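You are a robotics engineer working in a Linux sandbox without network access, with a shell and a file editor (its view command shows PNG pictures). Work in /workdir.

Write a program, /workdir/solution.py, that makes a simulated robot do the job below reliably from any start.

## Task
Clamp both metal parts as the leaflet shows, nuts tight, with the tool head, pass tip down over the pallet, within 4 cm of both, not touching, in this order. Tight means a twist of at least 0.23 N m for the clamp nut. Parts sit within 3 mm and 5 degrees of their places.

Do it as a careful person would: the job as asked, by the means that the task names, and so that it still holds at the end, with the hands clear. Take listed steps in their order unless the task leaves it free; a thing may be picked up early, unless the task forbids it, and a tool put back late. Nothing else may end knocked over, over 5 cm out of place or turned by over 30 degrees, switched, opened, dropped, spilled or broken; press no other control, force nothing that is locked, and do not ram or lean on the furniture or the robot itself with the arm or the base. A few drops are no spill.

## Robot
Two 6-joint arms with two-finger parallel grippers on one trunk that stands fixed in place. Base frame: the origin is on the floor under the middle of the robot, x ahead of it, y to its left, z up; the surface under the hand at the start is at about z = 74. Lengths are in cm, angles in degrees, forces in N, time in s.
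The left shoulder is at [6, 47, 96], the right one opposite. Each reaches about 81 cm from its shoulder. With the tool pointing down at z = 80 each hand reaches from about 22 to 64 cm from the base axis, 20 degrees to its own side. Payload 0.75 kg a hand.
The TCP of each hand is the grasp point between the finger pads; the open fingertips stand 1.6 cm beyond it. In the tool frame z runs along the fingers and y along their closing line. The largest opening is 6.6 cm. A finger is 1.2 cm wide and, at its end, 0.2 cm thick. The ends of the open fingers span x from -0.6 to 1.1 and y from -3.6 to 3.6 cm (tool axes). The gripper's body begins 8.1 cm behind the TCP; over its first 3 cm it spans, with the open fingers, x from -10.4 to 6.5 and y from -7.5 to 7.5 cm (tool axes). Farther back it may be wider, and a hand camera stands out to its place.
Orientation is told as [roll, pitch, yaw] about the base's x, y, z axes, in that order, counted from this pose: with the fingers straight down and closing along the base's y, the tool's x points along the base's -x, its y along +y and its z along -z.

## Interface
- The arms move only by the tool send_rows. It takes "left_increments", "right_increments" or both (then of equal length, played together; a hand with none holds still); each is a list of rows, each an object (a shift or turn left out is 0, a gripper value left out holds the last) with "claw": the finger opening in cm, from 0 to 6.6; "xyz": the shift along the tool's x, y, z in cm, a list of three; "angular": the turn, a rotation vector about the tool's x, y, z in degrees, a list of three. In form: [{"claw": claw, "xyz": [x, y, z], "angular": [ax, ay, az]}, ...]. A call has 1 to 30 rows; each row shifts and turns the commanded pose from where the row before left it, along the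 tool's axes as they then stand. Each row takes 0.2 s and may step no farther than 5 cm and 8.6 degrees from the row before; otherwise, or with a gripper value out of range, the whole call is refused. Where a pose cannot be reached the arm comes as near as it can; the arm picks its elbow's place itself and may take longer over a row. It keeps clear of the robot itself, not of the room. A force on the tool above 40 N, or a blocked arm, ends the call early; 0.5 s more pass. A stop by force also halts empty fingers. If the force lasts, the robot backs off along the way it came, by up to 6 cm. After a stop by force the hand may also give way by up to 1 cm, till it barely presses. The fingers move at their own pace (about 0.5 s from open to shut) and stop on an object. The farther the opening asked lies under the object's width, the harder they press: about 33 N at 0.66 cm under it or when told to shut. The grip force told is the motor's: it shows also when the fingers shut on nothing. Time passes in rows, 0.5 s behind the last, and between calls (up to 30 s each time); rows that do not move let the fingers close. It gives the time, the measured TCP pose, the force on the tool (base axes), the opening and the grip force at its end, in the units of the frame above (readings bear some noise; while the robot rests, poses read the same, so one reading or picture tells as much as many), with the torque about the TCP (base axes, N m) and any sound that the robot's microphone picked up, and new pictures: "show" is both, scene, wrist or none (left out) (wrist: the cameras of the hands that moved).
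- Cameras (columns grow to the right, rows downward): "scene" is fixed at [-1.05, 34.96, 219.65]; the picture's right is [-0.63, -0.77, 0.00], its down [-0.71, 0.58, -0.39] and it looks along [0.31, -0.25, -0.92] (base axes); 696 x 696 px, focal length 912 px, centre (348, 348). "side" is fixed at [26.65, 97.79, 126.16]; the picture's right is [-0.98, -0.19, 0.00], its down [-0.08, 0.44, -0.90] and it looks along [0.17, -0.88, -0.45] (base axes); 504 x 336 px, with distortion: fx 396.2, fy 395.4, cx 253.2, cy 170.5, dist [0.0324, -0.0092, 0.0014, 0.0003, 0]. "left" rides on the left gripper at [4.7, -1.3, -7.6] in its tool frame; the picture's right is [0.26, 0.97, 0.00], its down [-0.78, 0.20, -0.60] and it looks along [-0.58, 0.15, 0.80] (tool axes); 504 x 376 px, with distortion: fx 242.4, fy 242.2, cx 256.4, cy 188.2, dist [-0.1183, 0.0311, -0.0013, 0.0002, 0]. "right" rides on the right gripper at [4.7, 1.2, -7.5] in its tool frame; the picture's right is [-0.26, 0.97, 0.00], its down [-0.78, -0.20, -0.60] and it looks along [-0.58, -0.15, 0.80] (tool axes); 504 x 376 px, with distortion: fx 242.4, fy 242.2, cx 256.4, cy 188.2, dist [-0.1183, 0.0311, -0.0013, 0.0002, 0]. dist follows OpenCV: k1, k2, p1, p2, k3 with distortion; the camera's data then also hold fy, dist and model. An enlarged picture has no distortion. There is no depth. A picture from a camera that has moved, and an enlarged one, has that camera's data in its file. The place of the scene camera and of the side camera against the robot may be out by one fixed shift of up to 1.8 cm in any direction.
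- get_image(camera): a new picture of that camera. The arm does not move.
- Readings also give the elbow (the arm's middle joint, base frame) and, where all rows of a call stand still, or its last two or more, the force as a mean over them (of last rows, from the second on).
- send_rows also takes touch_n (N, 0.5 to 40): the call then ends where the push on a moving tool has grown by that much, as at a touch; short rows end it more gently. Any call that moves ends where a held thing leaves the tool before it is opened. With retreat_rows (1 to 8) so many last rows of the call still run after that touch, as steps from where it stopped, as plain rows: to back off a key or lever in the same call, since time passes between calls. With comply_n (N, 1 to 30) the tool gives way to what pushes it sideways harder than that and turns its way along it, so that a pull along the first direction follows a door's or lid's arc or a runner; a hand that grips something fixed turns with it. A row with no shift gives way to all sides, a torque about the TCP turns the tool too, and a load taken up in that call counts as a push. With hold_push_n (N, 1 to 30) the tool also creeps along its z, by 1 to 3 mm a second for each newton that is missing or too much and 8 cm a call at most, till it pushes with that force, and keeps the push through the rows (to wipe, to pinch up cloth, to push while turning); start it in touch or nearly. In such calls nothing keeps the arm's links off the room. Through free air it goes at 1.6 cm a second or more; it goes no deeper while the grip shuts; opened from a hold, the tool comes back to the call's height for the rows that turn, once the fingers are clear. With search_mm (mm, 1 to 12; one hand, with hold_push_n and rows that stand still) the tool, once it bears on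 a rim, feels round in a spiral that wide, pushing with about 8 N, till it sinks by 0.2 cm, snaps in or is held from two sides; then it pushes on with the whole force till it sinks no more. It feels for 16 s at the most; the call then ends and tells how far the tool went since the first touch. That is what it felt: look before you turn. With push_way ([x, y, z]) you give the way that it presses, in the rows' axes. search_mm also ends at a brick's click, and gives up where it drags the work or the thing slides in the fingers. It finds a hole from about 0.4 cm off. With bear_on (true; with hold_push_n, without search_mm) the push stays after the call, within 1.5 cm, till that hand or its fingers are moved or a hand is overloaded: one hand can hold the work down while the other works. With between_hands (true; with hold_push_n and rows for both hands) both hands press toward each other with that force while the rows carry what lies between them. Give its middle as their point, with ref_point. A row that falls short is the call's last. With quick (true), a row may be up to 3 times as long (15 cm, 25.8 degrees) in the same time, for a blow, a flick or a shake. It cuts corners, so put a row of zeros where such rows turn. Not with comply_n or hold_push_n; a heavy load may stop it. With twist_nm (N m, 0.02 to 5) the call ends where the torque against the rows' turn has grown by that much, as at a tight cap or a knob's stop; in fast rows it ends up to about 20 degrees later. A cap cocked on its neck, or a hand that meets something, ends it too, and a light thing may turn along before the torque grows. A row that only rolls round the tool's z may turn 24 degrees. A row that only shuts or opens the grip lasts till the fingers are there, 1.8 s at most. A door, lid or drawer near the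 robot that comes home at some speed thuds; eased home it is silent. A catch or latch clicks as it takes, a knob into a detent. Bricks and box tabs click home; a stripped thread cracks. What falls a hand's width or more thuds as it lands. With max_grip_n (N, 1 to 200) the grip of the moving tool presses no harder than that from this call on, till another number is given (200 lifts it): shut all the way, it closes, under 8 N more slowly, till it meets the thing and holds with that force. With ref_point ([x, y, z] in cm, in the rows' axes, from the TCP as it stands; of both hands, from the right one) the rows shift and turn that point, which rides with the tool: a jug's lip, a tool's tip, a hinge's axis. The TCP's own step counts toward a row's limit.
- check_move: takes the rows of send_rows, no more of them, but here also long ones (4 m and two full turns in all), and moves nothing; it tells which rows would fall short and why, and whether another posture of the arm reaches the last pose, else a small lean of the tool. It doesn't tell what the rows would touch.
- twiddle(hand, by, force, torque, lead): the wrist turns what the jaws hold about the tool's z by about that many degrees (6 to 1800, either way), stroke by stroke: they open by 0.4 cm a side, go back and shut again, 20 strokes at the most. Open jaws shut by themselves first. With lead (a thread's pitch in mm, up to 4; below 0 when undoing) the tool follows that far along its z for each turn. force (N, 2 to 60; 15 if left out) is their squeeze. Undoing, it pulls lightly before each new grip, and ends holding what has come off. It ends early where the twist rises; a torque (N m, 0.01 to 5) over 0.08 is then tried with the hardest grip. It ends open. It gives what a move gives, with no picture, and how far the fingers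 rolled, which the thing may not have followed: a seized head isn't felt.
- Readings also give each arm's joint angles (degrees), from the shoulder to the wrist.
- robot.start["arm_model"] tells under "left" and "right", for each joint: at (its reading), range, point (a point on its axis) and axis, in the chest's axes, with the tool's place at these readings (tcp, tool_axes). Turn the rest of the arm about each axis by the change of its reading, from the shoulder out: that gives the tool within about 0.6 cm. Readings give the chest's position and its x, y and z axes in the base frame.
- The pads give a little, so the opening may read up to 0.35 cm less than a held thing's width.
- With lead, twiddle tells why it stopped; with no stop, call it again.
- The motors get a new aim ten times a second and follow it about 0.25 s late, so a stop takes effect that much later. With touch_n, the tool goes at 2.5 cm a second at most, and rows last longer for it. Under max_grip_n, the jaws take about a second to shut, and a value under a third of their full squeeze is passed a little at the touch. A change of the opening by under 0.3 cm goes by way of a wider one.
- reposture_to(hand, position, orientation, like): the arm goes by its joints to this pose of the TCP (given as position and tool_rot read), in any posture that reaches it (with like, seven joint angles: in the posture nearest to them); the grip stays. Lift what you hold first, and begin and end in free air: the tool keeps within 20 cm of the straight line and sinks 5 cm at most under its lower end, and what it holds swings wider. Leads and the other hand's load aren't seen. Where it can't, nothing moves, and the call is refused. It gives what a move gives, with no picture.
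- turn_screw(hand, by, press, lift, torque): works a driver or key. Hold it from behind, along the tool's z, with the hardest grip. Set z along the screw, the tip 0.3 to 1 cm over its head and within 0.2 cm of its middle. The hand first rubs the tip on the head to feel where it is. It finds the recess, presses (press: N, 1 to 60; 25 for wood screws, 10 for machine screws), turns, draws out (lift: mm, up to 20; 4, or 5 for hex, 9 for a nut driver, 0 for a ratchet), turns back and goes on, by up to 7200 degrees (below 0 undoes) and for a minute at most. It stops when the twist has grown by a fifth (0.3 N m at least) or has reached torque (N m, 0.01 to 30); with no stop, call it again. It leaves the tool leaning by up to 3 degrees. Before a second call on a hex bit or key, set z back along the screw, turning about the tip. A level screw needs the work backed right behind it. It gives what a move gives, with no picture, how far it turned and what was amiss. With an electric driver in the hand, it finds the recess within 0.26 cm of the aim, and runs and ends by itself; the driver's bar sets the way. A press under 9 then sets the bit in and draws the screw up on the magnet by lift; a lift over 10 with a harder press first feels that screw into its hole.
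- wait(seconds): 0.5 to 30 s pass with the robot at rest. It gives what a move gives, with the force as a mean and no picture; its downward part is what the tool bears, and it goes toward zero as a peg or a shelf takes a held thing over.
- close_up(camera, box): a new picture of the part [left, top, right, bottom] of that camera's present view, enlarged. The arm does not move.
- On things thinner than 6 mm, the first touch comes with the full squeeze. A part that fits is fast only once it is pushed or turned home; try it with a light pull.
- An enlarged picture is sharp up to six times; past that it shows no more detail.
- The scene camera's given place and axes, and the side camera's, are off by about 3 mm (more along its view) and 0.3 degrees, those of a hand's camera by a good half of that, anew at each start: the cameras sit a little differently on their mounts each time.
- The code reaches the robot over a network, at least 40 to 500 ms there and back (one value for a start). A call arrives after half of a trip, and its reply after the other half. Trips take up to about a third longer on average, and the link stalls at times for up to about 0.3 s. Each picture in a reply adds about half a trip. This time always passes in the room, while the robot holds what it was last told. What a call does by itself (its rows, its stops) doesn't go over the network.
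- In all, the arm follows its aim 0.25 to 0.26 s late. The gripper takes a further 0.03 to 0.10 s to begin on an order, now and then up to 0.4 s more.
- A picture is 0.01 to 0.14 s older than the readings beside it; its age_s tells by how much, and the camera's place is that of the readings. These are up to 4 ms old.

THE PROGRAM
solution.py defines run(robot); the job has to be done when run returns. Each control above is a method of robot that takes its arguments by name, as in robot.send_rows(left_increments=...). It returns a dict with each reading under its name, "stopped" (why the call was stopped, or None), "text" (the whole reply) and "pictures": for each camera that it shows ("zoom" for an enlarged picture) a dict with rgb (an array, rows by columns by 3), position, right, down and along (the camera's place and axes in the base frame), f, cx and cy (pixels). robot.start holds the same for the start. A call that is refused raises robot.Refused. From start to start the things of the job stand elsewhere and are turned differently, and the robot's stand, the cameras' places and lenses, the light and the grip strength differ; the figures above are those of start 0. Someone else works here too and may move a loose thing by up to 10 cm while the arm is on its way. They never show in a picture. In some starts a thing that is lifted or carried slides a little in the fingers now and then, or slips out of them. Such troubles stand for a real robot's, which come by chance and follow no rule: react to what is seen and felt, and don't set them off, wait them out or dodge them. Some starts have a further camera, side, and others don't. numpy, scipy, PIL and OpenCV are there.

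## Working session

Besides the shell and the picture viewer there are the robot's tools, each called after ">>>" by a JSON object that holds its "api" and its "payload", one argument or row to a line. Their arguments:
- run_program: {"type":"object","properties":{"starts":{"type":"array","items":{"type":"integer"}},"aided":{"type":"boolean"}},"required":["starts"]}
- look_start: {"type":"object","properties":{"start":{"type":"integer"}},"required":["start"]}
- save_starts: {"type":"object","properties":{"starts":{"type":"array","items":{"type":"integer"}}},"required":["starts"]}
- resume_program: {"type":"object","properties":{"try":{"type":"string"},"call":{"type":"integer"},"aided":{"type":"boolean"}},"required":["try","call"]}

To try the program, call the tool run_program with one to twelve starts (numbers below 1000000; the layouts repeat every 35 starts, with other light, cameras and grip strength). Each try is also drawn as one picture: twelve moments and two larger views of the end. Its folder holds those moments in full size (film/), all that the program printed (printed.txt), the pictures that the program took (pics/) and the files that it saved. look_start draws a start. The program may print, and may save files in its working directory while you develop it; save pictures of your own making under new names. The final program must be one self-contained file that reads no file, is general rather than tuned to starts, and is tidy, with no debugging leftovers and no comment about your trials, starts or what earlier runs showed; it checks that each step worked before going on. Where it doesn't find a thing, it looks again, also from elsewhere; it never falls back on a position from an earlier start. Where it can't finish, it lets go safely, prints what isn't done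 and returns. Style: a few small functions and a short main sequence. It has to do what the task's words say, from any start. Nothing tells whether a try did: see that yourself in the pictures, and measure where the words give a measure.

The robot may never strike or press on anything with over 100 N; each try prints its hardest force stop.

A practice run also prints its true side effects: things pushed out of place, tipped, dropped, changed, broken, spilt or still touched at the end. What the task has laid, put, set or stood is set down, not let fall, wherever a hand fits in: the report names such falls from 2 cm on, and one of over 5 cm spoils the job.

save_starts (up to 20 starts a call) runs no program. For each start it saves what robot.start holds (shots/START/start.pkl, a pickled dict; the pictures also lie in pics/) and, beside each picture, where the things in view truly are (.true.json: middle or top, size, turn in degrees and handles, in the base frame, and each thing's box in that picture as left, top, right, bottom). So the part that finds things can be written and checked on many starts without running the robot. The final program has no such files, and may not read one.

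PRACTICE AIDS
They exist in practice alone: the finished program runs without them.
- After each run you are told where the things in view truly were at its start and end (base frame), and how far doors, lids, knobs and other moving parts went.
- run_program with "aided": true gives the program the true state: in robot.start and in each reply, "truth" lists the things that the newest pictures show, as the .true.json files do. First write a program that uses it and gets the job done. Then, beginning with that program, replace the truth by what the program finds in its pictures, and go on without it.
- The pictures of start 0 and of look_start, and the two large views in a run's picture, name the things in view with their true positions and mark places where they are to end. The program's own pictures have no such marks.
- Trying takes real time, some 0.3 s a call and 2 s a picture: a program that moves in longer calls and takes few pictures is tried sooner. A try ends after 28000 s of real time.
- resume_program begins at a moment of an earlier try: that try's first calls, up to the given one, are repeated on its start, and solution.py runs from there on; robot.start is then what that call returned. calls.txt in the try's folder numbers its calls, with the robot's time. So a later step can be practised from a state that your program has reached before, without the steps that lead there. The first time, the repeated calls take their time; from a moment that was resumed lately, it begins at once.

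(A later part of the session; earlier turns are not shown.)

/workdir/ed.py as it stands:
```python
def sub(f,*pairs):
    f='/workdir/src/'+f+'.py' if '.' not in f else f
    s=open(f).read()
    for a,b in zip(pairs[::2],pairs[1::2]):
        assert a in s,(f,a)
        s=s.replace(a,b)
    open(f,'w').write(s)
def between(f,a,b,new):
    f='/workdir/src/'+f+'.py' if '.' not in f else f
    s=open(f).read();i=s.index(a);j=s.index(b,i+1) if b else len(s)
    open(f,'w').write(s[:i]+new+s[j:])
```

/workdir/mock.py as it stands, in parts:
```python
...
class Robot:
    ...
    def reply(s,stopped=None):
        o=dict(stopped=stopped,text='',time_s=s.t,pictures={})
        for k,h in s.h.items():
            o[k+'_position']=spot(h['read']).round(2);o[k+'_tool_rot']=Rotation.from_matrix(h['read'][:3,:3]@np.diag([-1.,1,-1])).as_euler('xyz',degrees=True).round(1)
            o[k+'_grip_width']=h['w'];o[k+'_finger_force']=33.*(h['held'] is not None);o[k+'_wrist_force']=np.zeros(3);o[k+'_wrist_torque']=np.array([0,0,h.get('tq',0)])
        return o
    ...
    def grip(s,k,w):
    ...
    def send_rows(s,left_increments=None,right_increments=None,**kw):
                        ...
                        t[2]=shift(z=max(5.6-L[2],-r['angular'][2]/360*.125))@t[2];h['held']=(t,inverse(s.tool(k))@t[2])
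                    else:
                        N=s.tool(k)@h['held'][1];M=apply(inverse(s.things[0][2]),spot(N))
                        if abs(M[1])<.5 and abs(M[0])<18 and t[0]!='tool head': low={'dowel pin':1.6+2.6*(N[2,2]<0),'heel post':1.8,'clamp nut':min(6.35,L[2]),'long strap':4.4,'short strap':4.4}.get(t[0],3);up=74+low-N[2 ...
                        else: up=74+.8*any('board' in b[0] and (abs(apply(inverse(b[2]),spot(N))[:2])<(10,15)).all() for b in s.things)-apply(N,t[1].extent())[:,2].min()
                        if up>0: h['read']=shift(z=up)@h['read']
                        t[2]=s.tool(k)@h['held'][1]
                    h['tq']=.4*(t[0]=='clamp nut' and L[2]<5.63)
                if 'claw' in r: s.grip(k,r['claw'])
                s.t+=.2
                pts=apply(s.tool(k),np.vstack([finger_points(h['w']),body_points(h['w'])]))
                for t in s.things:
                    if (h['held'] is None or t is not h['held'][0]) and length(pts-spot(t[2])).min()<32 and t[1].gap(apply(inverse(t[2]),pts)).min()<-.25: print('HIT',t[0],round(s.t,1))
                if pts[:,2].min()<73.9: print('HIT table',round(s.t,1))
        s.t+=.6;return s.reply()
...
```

```bash
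cd /workdir; python3 - <<'E'
from ed import *
sub('mock.py',"                if 'claw' in r: s.grip(k,r['claw'])\n","                if 'claw' in r: s.grip(k,r['claw'])\n                if h['tq']>kw.get('twist_nm',9): h['aim']=h['read'];return s.reply('the twist has grown')\n")
E
(QUICK=1 timeout 500 python3 mock.py 0 > /tmp/m0.txt 2>&1 &) ; timeout 500 python3 - < /tmp/plan.py > /tmp/plan.txt 2>&1; tail -25 /tmp/plan.txt | cut -c1-200; sleep 30; cat /tmp/m0.txt | sort | uniq -c | tail; grep -v "low\|held\|pallet\|thing" /tmp/mock0/log.txt | tail -30 | cut -c1-150
```

```text
1 pin:0 pin:INF[61, 21](inf,0) ins:0 bla:1 pos:0 pos:4+ str:4 str:2 str:3 nut:2 nut:0 nut:0 hea:5 4s
3 pin:0 pin:2 ins:1 bla:10+ pos:0 pos:3+ str:1 str:0 str:0 nut:1 nut:0 nut:0 hea:7 3s
0 pin:0 pin:0 ins:0 bla:1 pos:0 pos:4+ str:1 str:1 str:0 nut:3+ nut:1 nut:0 hea:10+ 7s
2 pin:0 pin:0 ins:1 bla:0 pos:1 pos:0 str:0 str:2 str:6+ nut:0 nut:2 nut:4+ hea:5 4s
4 pin:0 pin:0 ins:0 bla:1 pos:0 pos:3+ str:0 str:1 str:1 nut:3+ nut:1 nut:1 hea:13+ 7s
6 pin:0 pin:1 ins:2 bla:3+ pos:0 pos:6+ str:2 str:1 str:0 nut:1 nut:0 nut:15+ hea:6 14s
5 pin:0 pin:0 ins:0 bla:1 pos:0 pos:9+ str:4+ str:8 str:1 nut:3+ nut:1 nut:16+ hea:5 26s
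8 pin:0 pin:0 ins:0 bla:2 pos:0 pos:3+ str:3+ str:0 str:0 nut:3+ nut:0 nut:0 hea:5 7s
7 pin:0 pin:2 ins:1 bla:3+ pos:0 pos:4+ str:3+ str:0 str:3 nut:2 nut:0 nut:2 hea:13+ 8s
10 pin:0 pin:0 ins:0 bla:5 pos:0 pos:3+ str:4+ str:6 str:4 nut:2 nut:0 nut:1 hea:6 7s
9 pin:0 pin:8+ ins:0 bla:3+ pos:0 pos:8+ str:3+ str:0 str:5 nut:2 nut:0 nut:0 hea:13+ 8s
12 pin:0 pin:1 ins:1 bla:3+ pos:1 pos:3 str:1 str:1 str:0 nut:1 nut:0 nut:0 hea:4 3s
14 pin:0 pin:0 ins:0 bla:0 pos:0 pos:3+ str:0 str:14+ str:1 nut:0 nut:3 nut:4 hea:4 5s
11 pin:0 pin:0 ins:0 bla:1 pos:0 pos:3+ str:3+ str:1 str:0 nut:3+ nut:1 nut:0 hea:4 8s
16 pin:0 pin:0 ins:0 bla:2 pos:0 pos:3+ str:3+ str:8+ str:1 nut:3+ nut:2 nut:0 hea:5 6s
13 pin:0 pin:1 ins:1 bla:3+ pos:0 pos:3+ str:3+ str:6 str:0 nut:3+ nut:1 nut:2 hea:10+ 5s
18 pin:0 pin:3 ins:0 bla:3+ pos:0 pos:4+ str:3+ str:1 str:3 nut:3+ nut:1 nut:1 hea:9 4s
15 pin:0 pin:0 ins:0 bla:3 pos:0 pos:3+ str:3+ str:8 str:2 nut:3+ nut:0 nut:0 hea:4 5s
17 pin:0 pin:17 ins:0 bla:4 pos:0 pos:3+ str:4+ str:2 str:6 nut:0 nut:1 nut:1 hea:9 4s
19 pin:1 pin:11 ins:5 bla:7+ pos:1 pos:1 str:5+ str:2 str:0 nut:1 nut:0 nut:0 hea:9+ 4s
      1 FAILED no hub blank is to be found
      1 time 433 [('dowel p', -2.8, -0.0, 1.6), ('dowel p', -8.8, -0.0, 1.6), ('tread i', -6.5, -0.2, 3.0), ('hub bla', 7.9, 0.0, 3.0), ('heel po', -16.9, 12.0, 0.0), ('heel po', -27.7, 22.6, 0.0), ('long st', -0.6, -9.8, 0.0), ('long st', 48.7, 3.7, 0.0), ('short s', 51.0, -12.1, 0.0), ('clamp n', 28.1, -13.2, 0.8), ('clamp n', 26.4, 7.1, 0.8), ('clamp n', 22.9, -8.3, 0.8), ('tool he', 33.4, 21.6, 0.7)]
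[331 378s] survey [54.50  1.00 74.00]  #158
[333 379s] survey [54.50 17.00 74.00]  #159
[335 381s] survey [41.50 17.00 74.00]  #160
[337 383s] survey [28.50 17.00 74.00]  #161
[339 385s] survey [28.50 33.00 74.00]  #162
[341 387s] survey [41.50 33.00 74.00]  #163
[343 389s] survey [54.50 33.00 74.00]  #164
[345 391s] survey [65.50 33.00 74.00]  #165
[347 393s] survey [65.50 49.00 74.00]  #166
[349 395s] survey [54.50 49.00 74.00]  #167
[351 397s] survey [41.50 49.00 74.00]  #168
[353 399s] survey [28.50 49.00 74.00]  #169
[355 405s] survey [28.50 -1.00 74.00]  #170
[357 407s] survey [41.50 -1.00 74.00]  #171
[359 409s] survey [54.50 -1.00 74.00]  #172
[361 411s] survey [ 65.50 -17.00  74.00]  #173
[363 413s] survey [ 54.50 -17.00  74.00]  #174
[365 414s] survey [ 41.50 -17.00  74.00]  #175
[367 416s] survey [ 28.50 -17.00  74.00]  #176
[369 419s] survey [ 28.50 -33.00  74.00]  #177
[371 421s] survey [ 41.50 -33.00  74.00]  #178
[372 421s] blob [ 34.25 -17.22  74.00] 2.13 clamp nut [ 34.51 -17.97  76.08] 0.68 #179
[374 423s] survey [ 54.50 -33.00  74.00]  #180
[376 424s] survey [ 65.50 -33.00  74.00]  #181
[378 427s] survey [ 65.50 -49.00  74.00]  #182
[380 428s] survey [ 54.50 -49.00  74.00]  #183
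[382 430s] survey [ 41.50 -49.00  74.00]  #184
[384 432s] survey [ 28.50 -49.00  74.00]  #185
[384 432s] FAILED no hub blank is to be found
[384 432s] cpu 37.01
```

```bash
cd /workdir; wc -l src/*.py exp/main.py; grep -n -E "LOWERED|SEATED|PALLET MOVED|MISSED|Fail|fail" /tmp/mock0/log.txt | head -40
```

```text
   111 src/a_geometry.py
    78 src/a_z_note.py
    78 src/b_shape.py
   122 src/c_models.py
   239 src/d_view.py
   243 src/e_arm.py
   217 src/f_bench.py
   104 src/g_pallet.py
   112 src/h_kinds.py
   119 src/i_plan.py
   288 src/j_survey.py
   331 src/k_handle.py
    86 src/m_job.py
    32 exp/main.py
  2160 total
38:[57 82s] LOWERED dowel pin [ 0.01 -0.02 -0.09] [0.29 0.14 0.01] [0.00 0.00 0.00]
43:[62 86s] SEATED dowel pin 0.74 [ 0.08  0.03 -0.16] [-0.29 -2.07  0.45]
73:[95 119s] LOWERED dowel pin [-0.03  0.04 -0.07] [ 0.86  0.68 -0.01] [0.00 0.00 0.00]
78:[100 123s] SEATED dowel pin 0.74 [-0.03  0.05 -0.14] [ 1.44  1.54 -0.49]
106:[130 158s] LOWERED tread insert [-0.02 -0.01 -0.37] [ 0.20  1.08 -0.00] [0.00 0.00 0.00]
111:[135 162s] SEATED tread insert 0.52 [-0.01  0.03 -0.31] [ 0.27 -2.92  0.18]
140:[165 195s] LOWERED hub blank [ 0.01  0.01 -0.08] [0.68 0.35 0.02] [0.00 0.00 0.00]
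145:[170 199s] SEATED hub blank 0.19 [ 0.01 -0.00  0.01] [ 1.02 -1.89  0.02]
150:[173 202s] SEATED hub blank 0.23 [ 0.03 -0.01  0.20] [ 0.89 -0.16 -0.04]
155:[176 207s] SEATED hub blank 0.22 [ 0.00  0.06 -0.16] [0.13 0.60 0.08]
```

```bash
cd /workdir; cat src/m_job.py; cat exp/main.py
```

```text
# ---------------------------------------------------------------- the job

def lacking(bench, kind):
    return sum(thing.kind is kind for thing in bench.things) < STOCK[kind]


def search_near(bench, kind, point):
    """Look round a point for a thing that has gone from there."""
    for x, y, twist in ((0, 0, None), (0, 11, None), (0, -11, None), (10, 0, 60), (-10, 0, -60)):
        if lacking(bench, kind):
            scan_about(bench, point + (x, y, 0), twist)
    for x in sorted((-14, -5, 5, 14), key=lambda x: length(apply(bench.pallet, (x, 0, 0)) - point)):
        if lacking(bench, kind) and length((apply(bench.pallet, (x, 0, 0)) - point)[:2]) < 25:
            scan_deck(bench, kind, x)


def choose(bench, kind, goal):
    """The thing of this kind that is easiest to bring to the goal, with its first move."""
    for offset, twist in ((0, None), (7, -50), (-5, 70)):
        if not bench.loose(kind):
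            survey(bench, offset, twist)
    wanted = STOCK[kind] - sum(thing.kind is kind and thing.fitted for thing in bench.things)
    things = sorted(bench.loose(kind), key=lambda thing: -thing.likeness)[:wanted]
    if not things:
        raise Failed(f'no {kind.name} is to be found')
    return min(((thing, plan_move(bench, thing, goal)) for thing in things), key=lambda choice: choice[1].cost)


def recover(bench, arm, thing):
    """After a mishap: put the thing down if it is still held, or else find it anew."""
    if thing.grip is not None and abs(arm.width - thing.width) < 0.45:
        try:
            return set_aside(bench, arm, thing)
        except Failed:
            if thing.grip is not None and abs(arm.width - thing.width) < 0.45:
                raise
    last = spot(arm.tool) if thing.place is None else thing.middle
    bench.things = [other for other in bench.things if other is not thing]
    search_near(bench, thing.kind, last)


def deliver(bench, kind, goal, finish):
    """Bring a thing of this kind to the goal, by stopovers where one grasp won't do, and finish with it there."""
    for _ in range(14):
        thing, move = choose(bench, kind, goal)
        note('PLAN', thing.kind.name, thing.middle, thing.likeness, move.cost, move.arm.side, angle(axis(move.tool, 2), -UP), None if move.stopover is None else spot(move.stopover))
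        try:
            if not np.isfinite(move.cost):
                raise Failed(f'no hand gets at the {kind.name}')
            if pick(bench, thing, move):
                if move.stopover is not None:
                    put_down(bench, move.arm, thing, move.stopover)
                elif finish(bench, move.arm, thing):
                    return thing
        except Failed as trouble:
            note('TROUBLE', trouble)
            recover(bench, move.arm, thing)
    raise Failed(f'the {kind.name} could not be brought to its place')


def fill(bench, seat):
    thing = deliver(bench, seat.kind, seat_goal(bench, seat), functools.partial(fit_in, seat=seat))
    if seat.kind is NUT:
        tighten(bench, thing)


def pass_tool(bench):
    home = choose(bench, TOOL, pass_goal(bench))[0].place
    tool = deliver(bench, TOOL, pass_goal(bench), pass_over)
    if distance(tool.place, home) > 3 or angle(axis(tool.place, 2), axis(home, 2)) > 20:
        deliver(bench, TOOL, Goal([home]), functools.partial(put_down, place=home))


def take_stock(bench):
    learn_bench(bench)
    survey(bench)
    if any(lacking(bench, kind) for kind in STOCK):
        survey(bench, 7, -50)
    note('STOCK', *(f'{t.kind.name}{t.middle.round(1)}/{angle(axis(t.place, 2), UP):.0f}/{t.likeness:.2f}' for t in bench.things))


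def withdraw(bench):
    for arm in sorted(bench.arms, key=lambda arm: arm.tool[1, 3] * arm.sign):
        park(bench, arm)
def save(bench):
    robot=bench.arms[0].robot
    for a in bench.arms: a.robot=None
    kinds={k:i for i,k in enumerate(STOCK)};shapes=[PALLET,LEAFLET,PLATE,*BOARDS]
    b=copy.copy(bench);b.floor=None;b.fixtures=[(shapes.index(s),p) for s,p in bench.fixtures];b.things=[dict(t.__dict__,kind=kinds[t.kind]) for t in bench.things]
    b.arms=[copy.copy(a) for a in bench.arms]
    for a in b.arms: a.lens=dict(a.lens,rgb=np.zeros((376,504,0)));a.reply={k:v for k,v in a.reply.items() if k!='pictures'}
    os.makedirs('state',exist_ok=True);pickle.dump(b,open(f'state/{NOTES["calls"]:04d}.pkl','wb'))
    for a in bench.arms: a.robot=robot
    note('SAVED')
def restore(path,robot):
    b=pickle.load(open(path,'rb'));shapes=[PALLET,LEAFLET,PLATE,*BOARDS]
    b.fixtures=[(shapes[i],p) for i,p in b.fixtures];b.floor=Relief(b.fixtures);b.things=[Thing(**dict(t,kind=list(STOCK)[t['kind']])) for t in b.things]
    for a in b.arms: a.robot=robot
    return b
@guarded
def run(robot):
    NOTES['keep']=True
    if os.environ.get('RESUME') or RESUME: bench=restore(os.environ.get('RESUME') or RESUME,robot)
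    else:
        bench=Bench([Arm(robot,'left'),Arm(robot,'right')])
        if os.environ.get('QUICK'):
            first=locate_pallet(bench);learn_hand(bench,first);bench.move_pallet(first.misreading.drop_base_offset()@bench.pallet)
            learn_hand(bench,[a for a in bench.arms if a is not first][0]);robot.robot.tell(bench)
        else: take_stock(bench)
    try:
        for seat in seats()[sum(t.fitted for t in bench.things):]:
            save(bench);fill(bench,seat)
        save(bench);pass_tool(bench)
    except Failed as e: note('FAILED',e);print('FAILED',e)
    withdraw(bench)
RESUME=None
```

```bash
cd /workdir; cat src/k_handle.py
```

```text
# ---------------------------------------------------------------- taking and leaving things

def look_at(bench, arm, thing, margin):
    """A picture of a thing, which knows what else stands in it."""
    return arm.look(frame(thing.middle, max(thing.kind.radius, 2.5) + margin), bench.blockers(-0.2, thing))


def fit_thing(thing, view, off, tilt):
    """Fit a thing that may be this far from its pose, and tilted by so much."""
    found = fit_roughly_known(thing.kind.shape, thing.place, view, [off, off, 0.3, tilt, tilt, 8],
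                              off * view.f / length(thing.middle - view.eye), WIDE_REACHES)
    note('thing', thing.kind.name, found.support, found.count, spot(found.place) - spot(thing.place), turn_of(found.place @ inverse(thing.place)), view=view, items=[(thing.kind.shape, found.place)])
    return found


def recognise(bench, arm, thing):
    """Make sure from close by that the thing is there and rests as it was taken to, and correct its pose."""
    view = look_at(bench, arm, thing, 1.6)
    found = fit_thing(thing, view, 1.6, 4)
    if found.support < 0.62 and thing.kind is not TOOL:
        rival = identify(bench, view, np.array([*thing.middle[:2], bench.floor.level(thing.middle)]))
        mine = likeness(view, unexplained(bench, view), thing.kind, found)
        note('rival', mine, *((rival.kind.name, rival.likeness, rival.middle - thing.middle, rival.place[2, 2]) if rival else ()))
        if rival and rival.likeness > mine + 0.12 and overlap(rival, thing):
            bench.things[bench.things.index(thing)] = rival
            return False
    if found.support < 0.33:
        raise Failed(f'the {thing.kind.name} is not where it was')
    before, thing.place = thing.place, found.place
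    return length(thing.middle - apply(before, thing.kind.middle)) < 1.2 and turn_between(before, thing.place) < 12


def sight_held(bench, arm, thing):
    """Look at the thing in the hand, where it may have slid or swung, and correct its pose there."""
    if abs(arm.width - thing.width) > 0.45:
        raise Failed(f'the {thing.kind.name} slipped out')
    shape = thing.kind.shape
    middle = apply(arm.tool @ thing.grip, thing.kind.middle)
    view = arm.look(frame(middle, max(thing.kind.radius, 2.5) + 0.5), [(PALLET, bench.pallet, -0.1)]).within(arm.tool)
    slides = shift(*np.mgrid[-0.9:1:0.15, :1, -0.9:1:0.15].reshape(3, -1))
    starts = [best_move(shape, about(PINCH, stack(0, 0, 0, 0, tilt, 0)) @ thing.grip, view, slides) for tilt in range(-30, 31, 6)]
    starts = [thing.grip] + [place for _, place in sorted(starts, key=lambda start: -start[0])[:3]]
    fits = [fit(shape, start, [view], [0.3, 0.08, 0.25, 1, 6, 1], PINCH, WIDE_REACHES) for start in starts]
    found = max(fits, key=lambda found: found.support - 0.003 * turn_between(found.place, thing.grip)
                - 0.08 * length(apply(found.place @ inverse(thing.grip), PINCH) - PINCH))
    note('held', thing.kind.name, found.support, fits[0].support, found.count, apply(found.place @ inverse(thing.grip), PINCH) - PINCH, turn_of(found.place @ inverse(thing.grip)), view=view, items=[(shape, found.place)])
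    if found.support > 0.35:
        thing.grip = found.place


def squared(kind, grip):
    """The pose in the hand after the closing fingers have turned the thing square and centred it."""
    if kind.round:
        now = axis(grip, 2)
        wanted = unit(now * (1, 0, 1))
    else:
        now = axis(grip, 1)
        wanted = np.array([0, np.sign(now[1]), 0])
    grip = about(PINCH, np.r_[0, 0, 0, np.degrees(np.cross(now, wanted))]) @ grip
    return shift(y=-grip[1, 3]) @ grip


def opening_for(relief, tool, width):
    """The opening with the most room round a thing that keeps the fingers off its neighbours."""
    openings = np.minimum(width + np.array([1.8, 1.4, 1.0, 0.6]), OPEN)
    room = np.array([relief.clearance(tool, opening) for opening in openings])
    return openings[np.argmax(room >= min(0, room.max() - 0.1))]


def rise(arm, way):
    arm.follow(line(arm.read, backed_off(arm.read, way), 1.0))


def moved_along(tool, motion):
    """The tool's pose with its pinch moved along with a thing, and turned with it about the upright only."""
    pinch = apply(tool, PINCH)
    return about(pinch, np.r_[apply(motion, pinch) - pinch, 0, 0, turn_of(motion)[2]]) @ tool


def pick(bench, thing, move):
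    """Take the thing up and learn how it lies in the hand. False if it turns out to need another plan."""
    arm, planned = move.arm, inverse(thing.place)
    opening = opening_for(bench.relief(thing), move.tool, move.width)
    take_turn(bench, arm)
    bench.misses.append(move.tool)
    travel(arm, backed_off(move.tool, 5.5), bench.relief(), claw=OPEN)
    if not recognise(bench, arm, thing):
        bench.misses.pop()
        return False
    glide(arm, backed_off(moved_along(move.tool, thing.place @ planned), 2.5), claw=opening)
    found = fit_thing(thing, look_at(bench, arm, thing, 0.5), 0.5, 2)
    if found.support < 0.3:
        raise Failed(f'the {thing.kind.name} is not where it was')
    thing.place = found.place
    if settle(arm, moved_along(move.tool, thing.place @ planned), PINCH) > 0.45:
        raise Failed(f'the hand does not get at the {thing.kind.name}')
    grip = squared(thing.kind, inverse(arm.tool) @ thing.place)
    arm.grip(0)
    note('gripped', arm.width, move.width, arm.reply[arm.side + '_finger_force'])
    if not move.width - 0.55 < arm.width < move.width + 0.35:
        arm.grip(opening)
        raise Failed(f'the fingers missed the {thing.kind.name}')
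    thing.source, thing.place, thing.grip, thing.width = thing.place, None, grip, arm.width
    arm.follow(line(arm.read, shift(z=3.6) @ arm.read, 0.6))
    sight_held(bench, arm, thing)
    bench.misses.pop()
    return True


def holding_costs(bench, arm, thing, goal, relief):
    """The cost of holding the thing at the goal as it lies in the hand, for each of its symmetries."""
    tools = np.array(goal.places)[:, None] @ thing.kind.symmetries @ inverse(thing.grip)
    return np.max([tool_costs(arm, shift(z=0.2) @ row, np.full(len(row), thing.width), relief, goal.rise,
                              goal.most_lean + 12) for row in tools], 0)


def carry_over(bench, arm, thing, goal, height):
    """Carry the held thing to this height over the goal, turned in the way that suits the arm best."""
    for _ in range(3):
        costs = holding_costs(bench, arm, thing, goal, bench.relief())
        if not np.isfinite(costs.min()):
            raise Failed(f'the {thing.kind.name} lies badly in the hand')
        grip = thing.grip = thing.grip @ inverse(thing.kind.symmetries[costs.argmin()])
        travel(arm, shift(z=height) @ goal.places[0] @ inverse(grip), bench.relief(), apply(grip, thing.kind.points))
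        sight_held(bench, arm, thing)
        if turn_between(grip, thing.grip) < 5:
            return


def hover(bench, arm, thing, place, gap):
    """Bring the held thing to this height over a pose close by, and see how it lies in the hand."""
    tool = shift(z=0.2) @ place @ inverse(thing.grip)
    if not np.isfinite(tool_costs(arm, tool[None], np.array([thing.width]), bench.relief(), gap, 90)[0]):
        raise Failed(f'the {thing.kind.name} has slid too far in the hand')
    glide(arm, shift(z=gap) @ place @ inverse(thing.grip))
    sight_held(bench, arm, thing)


def lower(arm, thing, place, entry=0.0, offsets=()):
    """Ease the held thing down to a pose, kept over its middle, till it bears lightly on something.

    entry is the height at which it meets its hole or pin. Where it is held up it feels for the way on at the offsets.
    """
    offset, offsets, waits = np.zeros(2), list(offsets), 0
    for _ in range(45):
        point = spot(arm.tool @ thing.grip)
        *miss, height = point - spot(place)
        note('  low', point - spot(place), arm.push())
        if arm.push() > 0.8:
            if height < 0.35 or not offsets:
                return
            offset, step = offsets.pop(0), 0
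        elif 0.05 < height - entry < 0.45 and length(miss - offset) > 0.06 and waits < 3:
            step, waits = 0, waits + 1
        else:
            step = np.clip(abs(height - entry) - 0.2, 0.2, 0.45)
        if arm.nudge(shift(*offset, height - step) @ place @ inverse(thing.grip), point):
            return


def let_go(bench, arm, thing, place):
    """Ease the pressure, open the fingers and draw them off."""
    thing.place, thing.grip = place, None
    opening = opening_for(bench.relief(thing), arm.tool, arm.width + 0.2)
    arm.relax()
    arm.grip(opening)
    rise(arm, 4)


def put_down(bench, arm, thing, place):
    carry_over(bench, arm, thing, Goal([place]), 3)
    hover(bench, arm, thing, place, 1)
    lower(arm, thing, place, -1)
    reached = arm.tool @ thing.grip
    note('down', spot(reached) - spot(place), turn_of(reached @ inverse(place)))
    let_go(bench, arm, thing, shift(z=place[2, 3] - reached[2, 3]) @ reached)
    recognise(bench, arm, thing)
    return True


def set_aside(bench, arm, thing):
    """Put the held thing down on a free spot near by."""
    relief = bench.relief()
    places = [thing.source] + stopovers(bench, thing.kind, relief, True, spot(arm.tool)[:2])
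    costs = [holding_costs(bench, arm, thing, Goal([place]), relief).min() + 4 * (abs(place[2, 2]) < 0.8)
             for place in places]
    put_down(bench, arm, thing, places[np.argmin(costs)])


# ---------------------------------------------------------------- fitting things to the pallet

NUT_OPENING, STROKE, SNUG, TIGHT = 4.4, 280, 0.24, 0.3
FEELING = 0.22 * np.array([(-1, 0), (-0.5, 0.87), (0.5, 0.87), (1, 0), (0.5, -0.87), (-0.5, -0.87), (-1, 0), (0, 0)])


def line_up(bench, arm, thing, place, gap):
    """Bring the held thing to this height over a pose in the pallet's frame, and see where both truly are."""
    hover(bench, arm, thing, bench.pallet @ place, gap)
    near = frame(spot(bench.pallet @ place), 5.5 + thing.kind.radius)
    if not (sight_pallet(bench, arm, thing, near) or sight_pallet(bench, arm, thing)):
        note('UNSEEN')
    note('lined', spot(arm.tool @ thing.grip) - spot(bench.pallet @ place), turn_of(arm.tool @ thing.grip @ inverse(bench.pallet @ place)))


def sight_seated(bench, arm, thing, seat):
    """Fit the thing in or just over its seat."""
    sight_pallet(bench, arm, points=frame(thing.middle, 9)) or sight_pallet(bench, arm)
    thing.place = bench.pallet @ seat.place
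    view = look_at(bench, arm, thing, 1.0)
    return max((fit_thing(Thing(thing.kind, shift(z=z) @ thing.place), view, 0.4, 2) for z in (0, seat.entry / 2, seat.entry)),
               key=lambda found: found.support - 0.05 * distance(found.place, thing.place))


def is_seated(bench, arm, thing, seat):
    """Whether the thing shows in its seat, from here or else from two other sides."""
    for twist in (60, -60, None):
        found = sight_seated(bench, arm, thing, seat)
        off = inverse(thing.place) @ found.place
        turned = length(turn_of(off)[:2] if thing.kind.round else turn_of(off))
        note('SEATED', thing.kind.name, found.support, apply(off, thing.kind.middle) - thing.kind.middle, turn_of(off))
        if found.support > 0.33 and length(apply(off, thing.kind.middle) - thing.kind.middle) < 0.5 and turned < 6:
            return True
        if twist is not None:
            go_and_view(bench, arm, thing.middle, 18, twist)
    if found.support < 0.45:
        raise Failed(f'the {thing.kind.name} is not in its place')
    thing.place = found.place
    return False


def fit_in(bench, arm, thing, seat):
    """Set the held thing into its seat."""
    for _ in range(4):
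        carry_over(bench, arm, thing, seat_goal(bench, seat), seat.entry + 3)
        sight_pallet(bench, arm, thing)
        for gap in (1.6, 0.8):
            line_up(bench, arm, thing, seat.place, seat.entry + gap)
        place, outward = bench.pallet @ seat.place, turn(z=heading(spot(arm.tool) - arm.shoulder))[:2, :2]
        lower(arm, thing, place, seat.entry, FEELING @ outward.T)
        sight_held(bench, arm, thing)
        height = (arm.tool @ thing.grip)[2, 3] - place[2, 3]
        note('LOWERED', thing.kind.name, spot(arm.tool @ thing.grip) - spot(place), turn_of(arm.tool @ thing.grip @ inverse(place)), arm.reply[arm.side + '_wrist_force'])
        if height < 0.55:
            let_go(bench, arm, thing, place)
            thing.fitted = is_seated(bench, arm, thing, seat)
            return thing.fitted
        note('MISSED')
        arm.follow(line(arm.read, shift(z=seat.entry + 2 - height) @ arm.read, 0.5))
    raise Failed(f'the {thing.kind.name} does not go in')


def turning_pose(bench, head):
    """The arm, and its tool's pose, whose twist axis runs through a nut's head most nearly upright."""
    leans = np.arange(0, 45, 1.5)
    choices = []
    for arm in bench.arms:
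        tools = stance(arm, head, leans) @ shift(z=0.55 + 0.7 * np.tan(np.radians(leans)) - 1.6)
        costs = np.maximum(strain(arm, tools), strain(arm, shift(z=3) @ tools)) + leans / 10
        choices.append((costs.min(), arm, tools[costs.argmin()]))
    return min(choices, key=lambda choice: choice[0])[1:]


def turn_nut(arm, start, end, step, twist):
    """Take hold of the nut anew and turn it. True if the twist has risen this high."""
    arm.roll(start, claw=NUT_OPENING)
    arm.grip(0)
    if not 2.3 < arm.width < 3.3:
        raise Failed('the fingers missed a clamp nut')
    stopped = arm.roll(end, step, twist_nm=twist)
    note('stroke', arm.joints(arm.read)[5], dot(arm.reply[arm.side + '_wrist_torque'], axis(arm.read, 2)), arm.width, spot(arm.tool), arm.reply[arm.side + '_wrist_force'], stopped)
    if stopped and not ('torque' in stopped or 'twist' in stopped):
        raise Failed('the hand is stopped at a clamp nut')
    return bool(stopped)


def run_down(bench, nut):
    """Turn a nut stroke by stroke till it is snug, then slowly till it is tight. True if it was felt to be so."""
    arm, tool = turning_pose(bench, apply(nut.place, (0, 0, 2)))
    note('turning', arm.side, angle(axis(tool, 2), -UP), arm.joints(arm.misreading.reading(tool)), spot(tool))
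    take_turn(bench, arm)
    travel(arm, shift(z=3) @ tool, bench.relief(), claw=NUT_OPENING)
    tool = inverse(nut.place) @ tool
    sight_pallet(bench, arm)
    glide(arm, shift(z=1.6) @ nut.place @ tool)
    sight_pallet(bench, arm, points=frame(nut.middle, 8))
    try:
        return settle(arm, nut.place @ tool, apply(inverse(tool), (0, 0, 2))) < 0.4 and any(
            turn_nut(arm, -STROKE / 2, STROKE / 2, 23.5, SNUG) and turn_nut(arm, -15, 15, 2, TIGHT) for _ in range(11))
    except Failed as trouble:
        note('TROUBLE', trouble)
        return False
    finally:
        arm.roll(0, claw=NUT_OPENING)
        arm.follow(line(arm.read, shift(z=4) @ arm.read, 1.0), OPEN)
        sight_nut(bench, arm, nut)


def sight_nut(bench, arm, nut):
    """See how far down its stud a nut is."""
    sight_pallet(bench, arm, points=frame(nut.middle, 9)) or sight_pallet(bench, arm)
    down = shift(z=TABLE + THREAD_END - nut.place[2, 3]) @ nut.place
    view = look_at(bench, arm, nut, 0.8)
    found = max((fit(NUT.shape, shift(z=z) @ down, [view], [0.07, 0.07, 0.3, 0.3, 0.3, 1]) for z in (0, 0.25, 0.5, 0.75)),
                key=lambda found: found.support)
    note('NUT', found.support, spot(found.place) - spot(down), view=view, items=[(NUT.shape, found.place)])
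    if found.support > 0.3:
        nut.place = shift(z=np.clip(found.place[2, 3] - down[2, 3], 0, THREAD_START - THREAD_END)) @ down


def tighten(bench, nut):
    for _ in range(4):
        if run_down(bench, nut) and nut.place[2, 3] < TABLE + THREAD_END + 0.3:
            return
    raise Failed('a clamp nut does not come tight')


def pass_over(bench, arm, tool):
    """Pass the held tool head, tip down, just over both metal parts, and put it down where it was taken."""
    carry_over(bench, arm, tool, pass_goal(bench), 4)
    sight_pallet(bench, arm, tool)
    for place in PASS:
        for gap in (2.4, 1.0, 0.0):
            line_up(bench, arm, tool, place, gap)
        tip = inverse(bench.pallet) @ arm.tool @ tool.grip
        if distance(tip, place) > 1 or angle(axis(tip, 2), UP) > 10:
            raise Failed('the tool head did not get over a part')
        hover(bench, arm, tool, bench.pallet @ place, 2.4)
    put_down(bench, arm, tool, tool.source)
    return True
```

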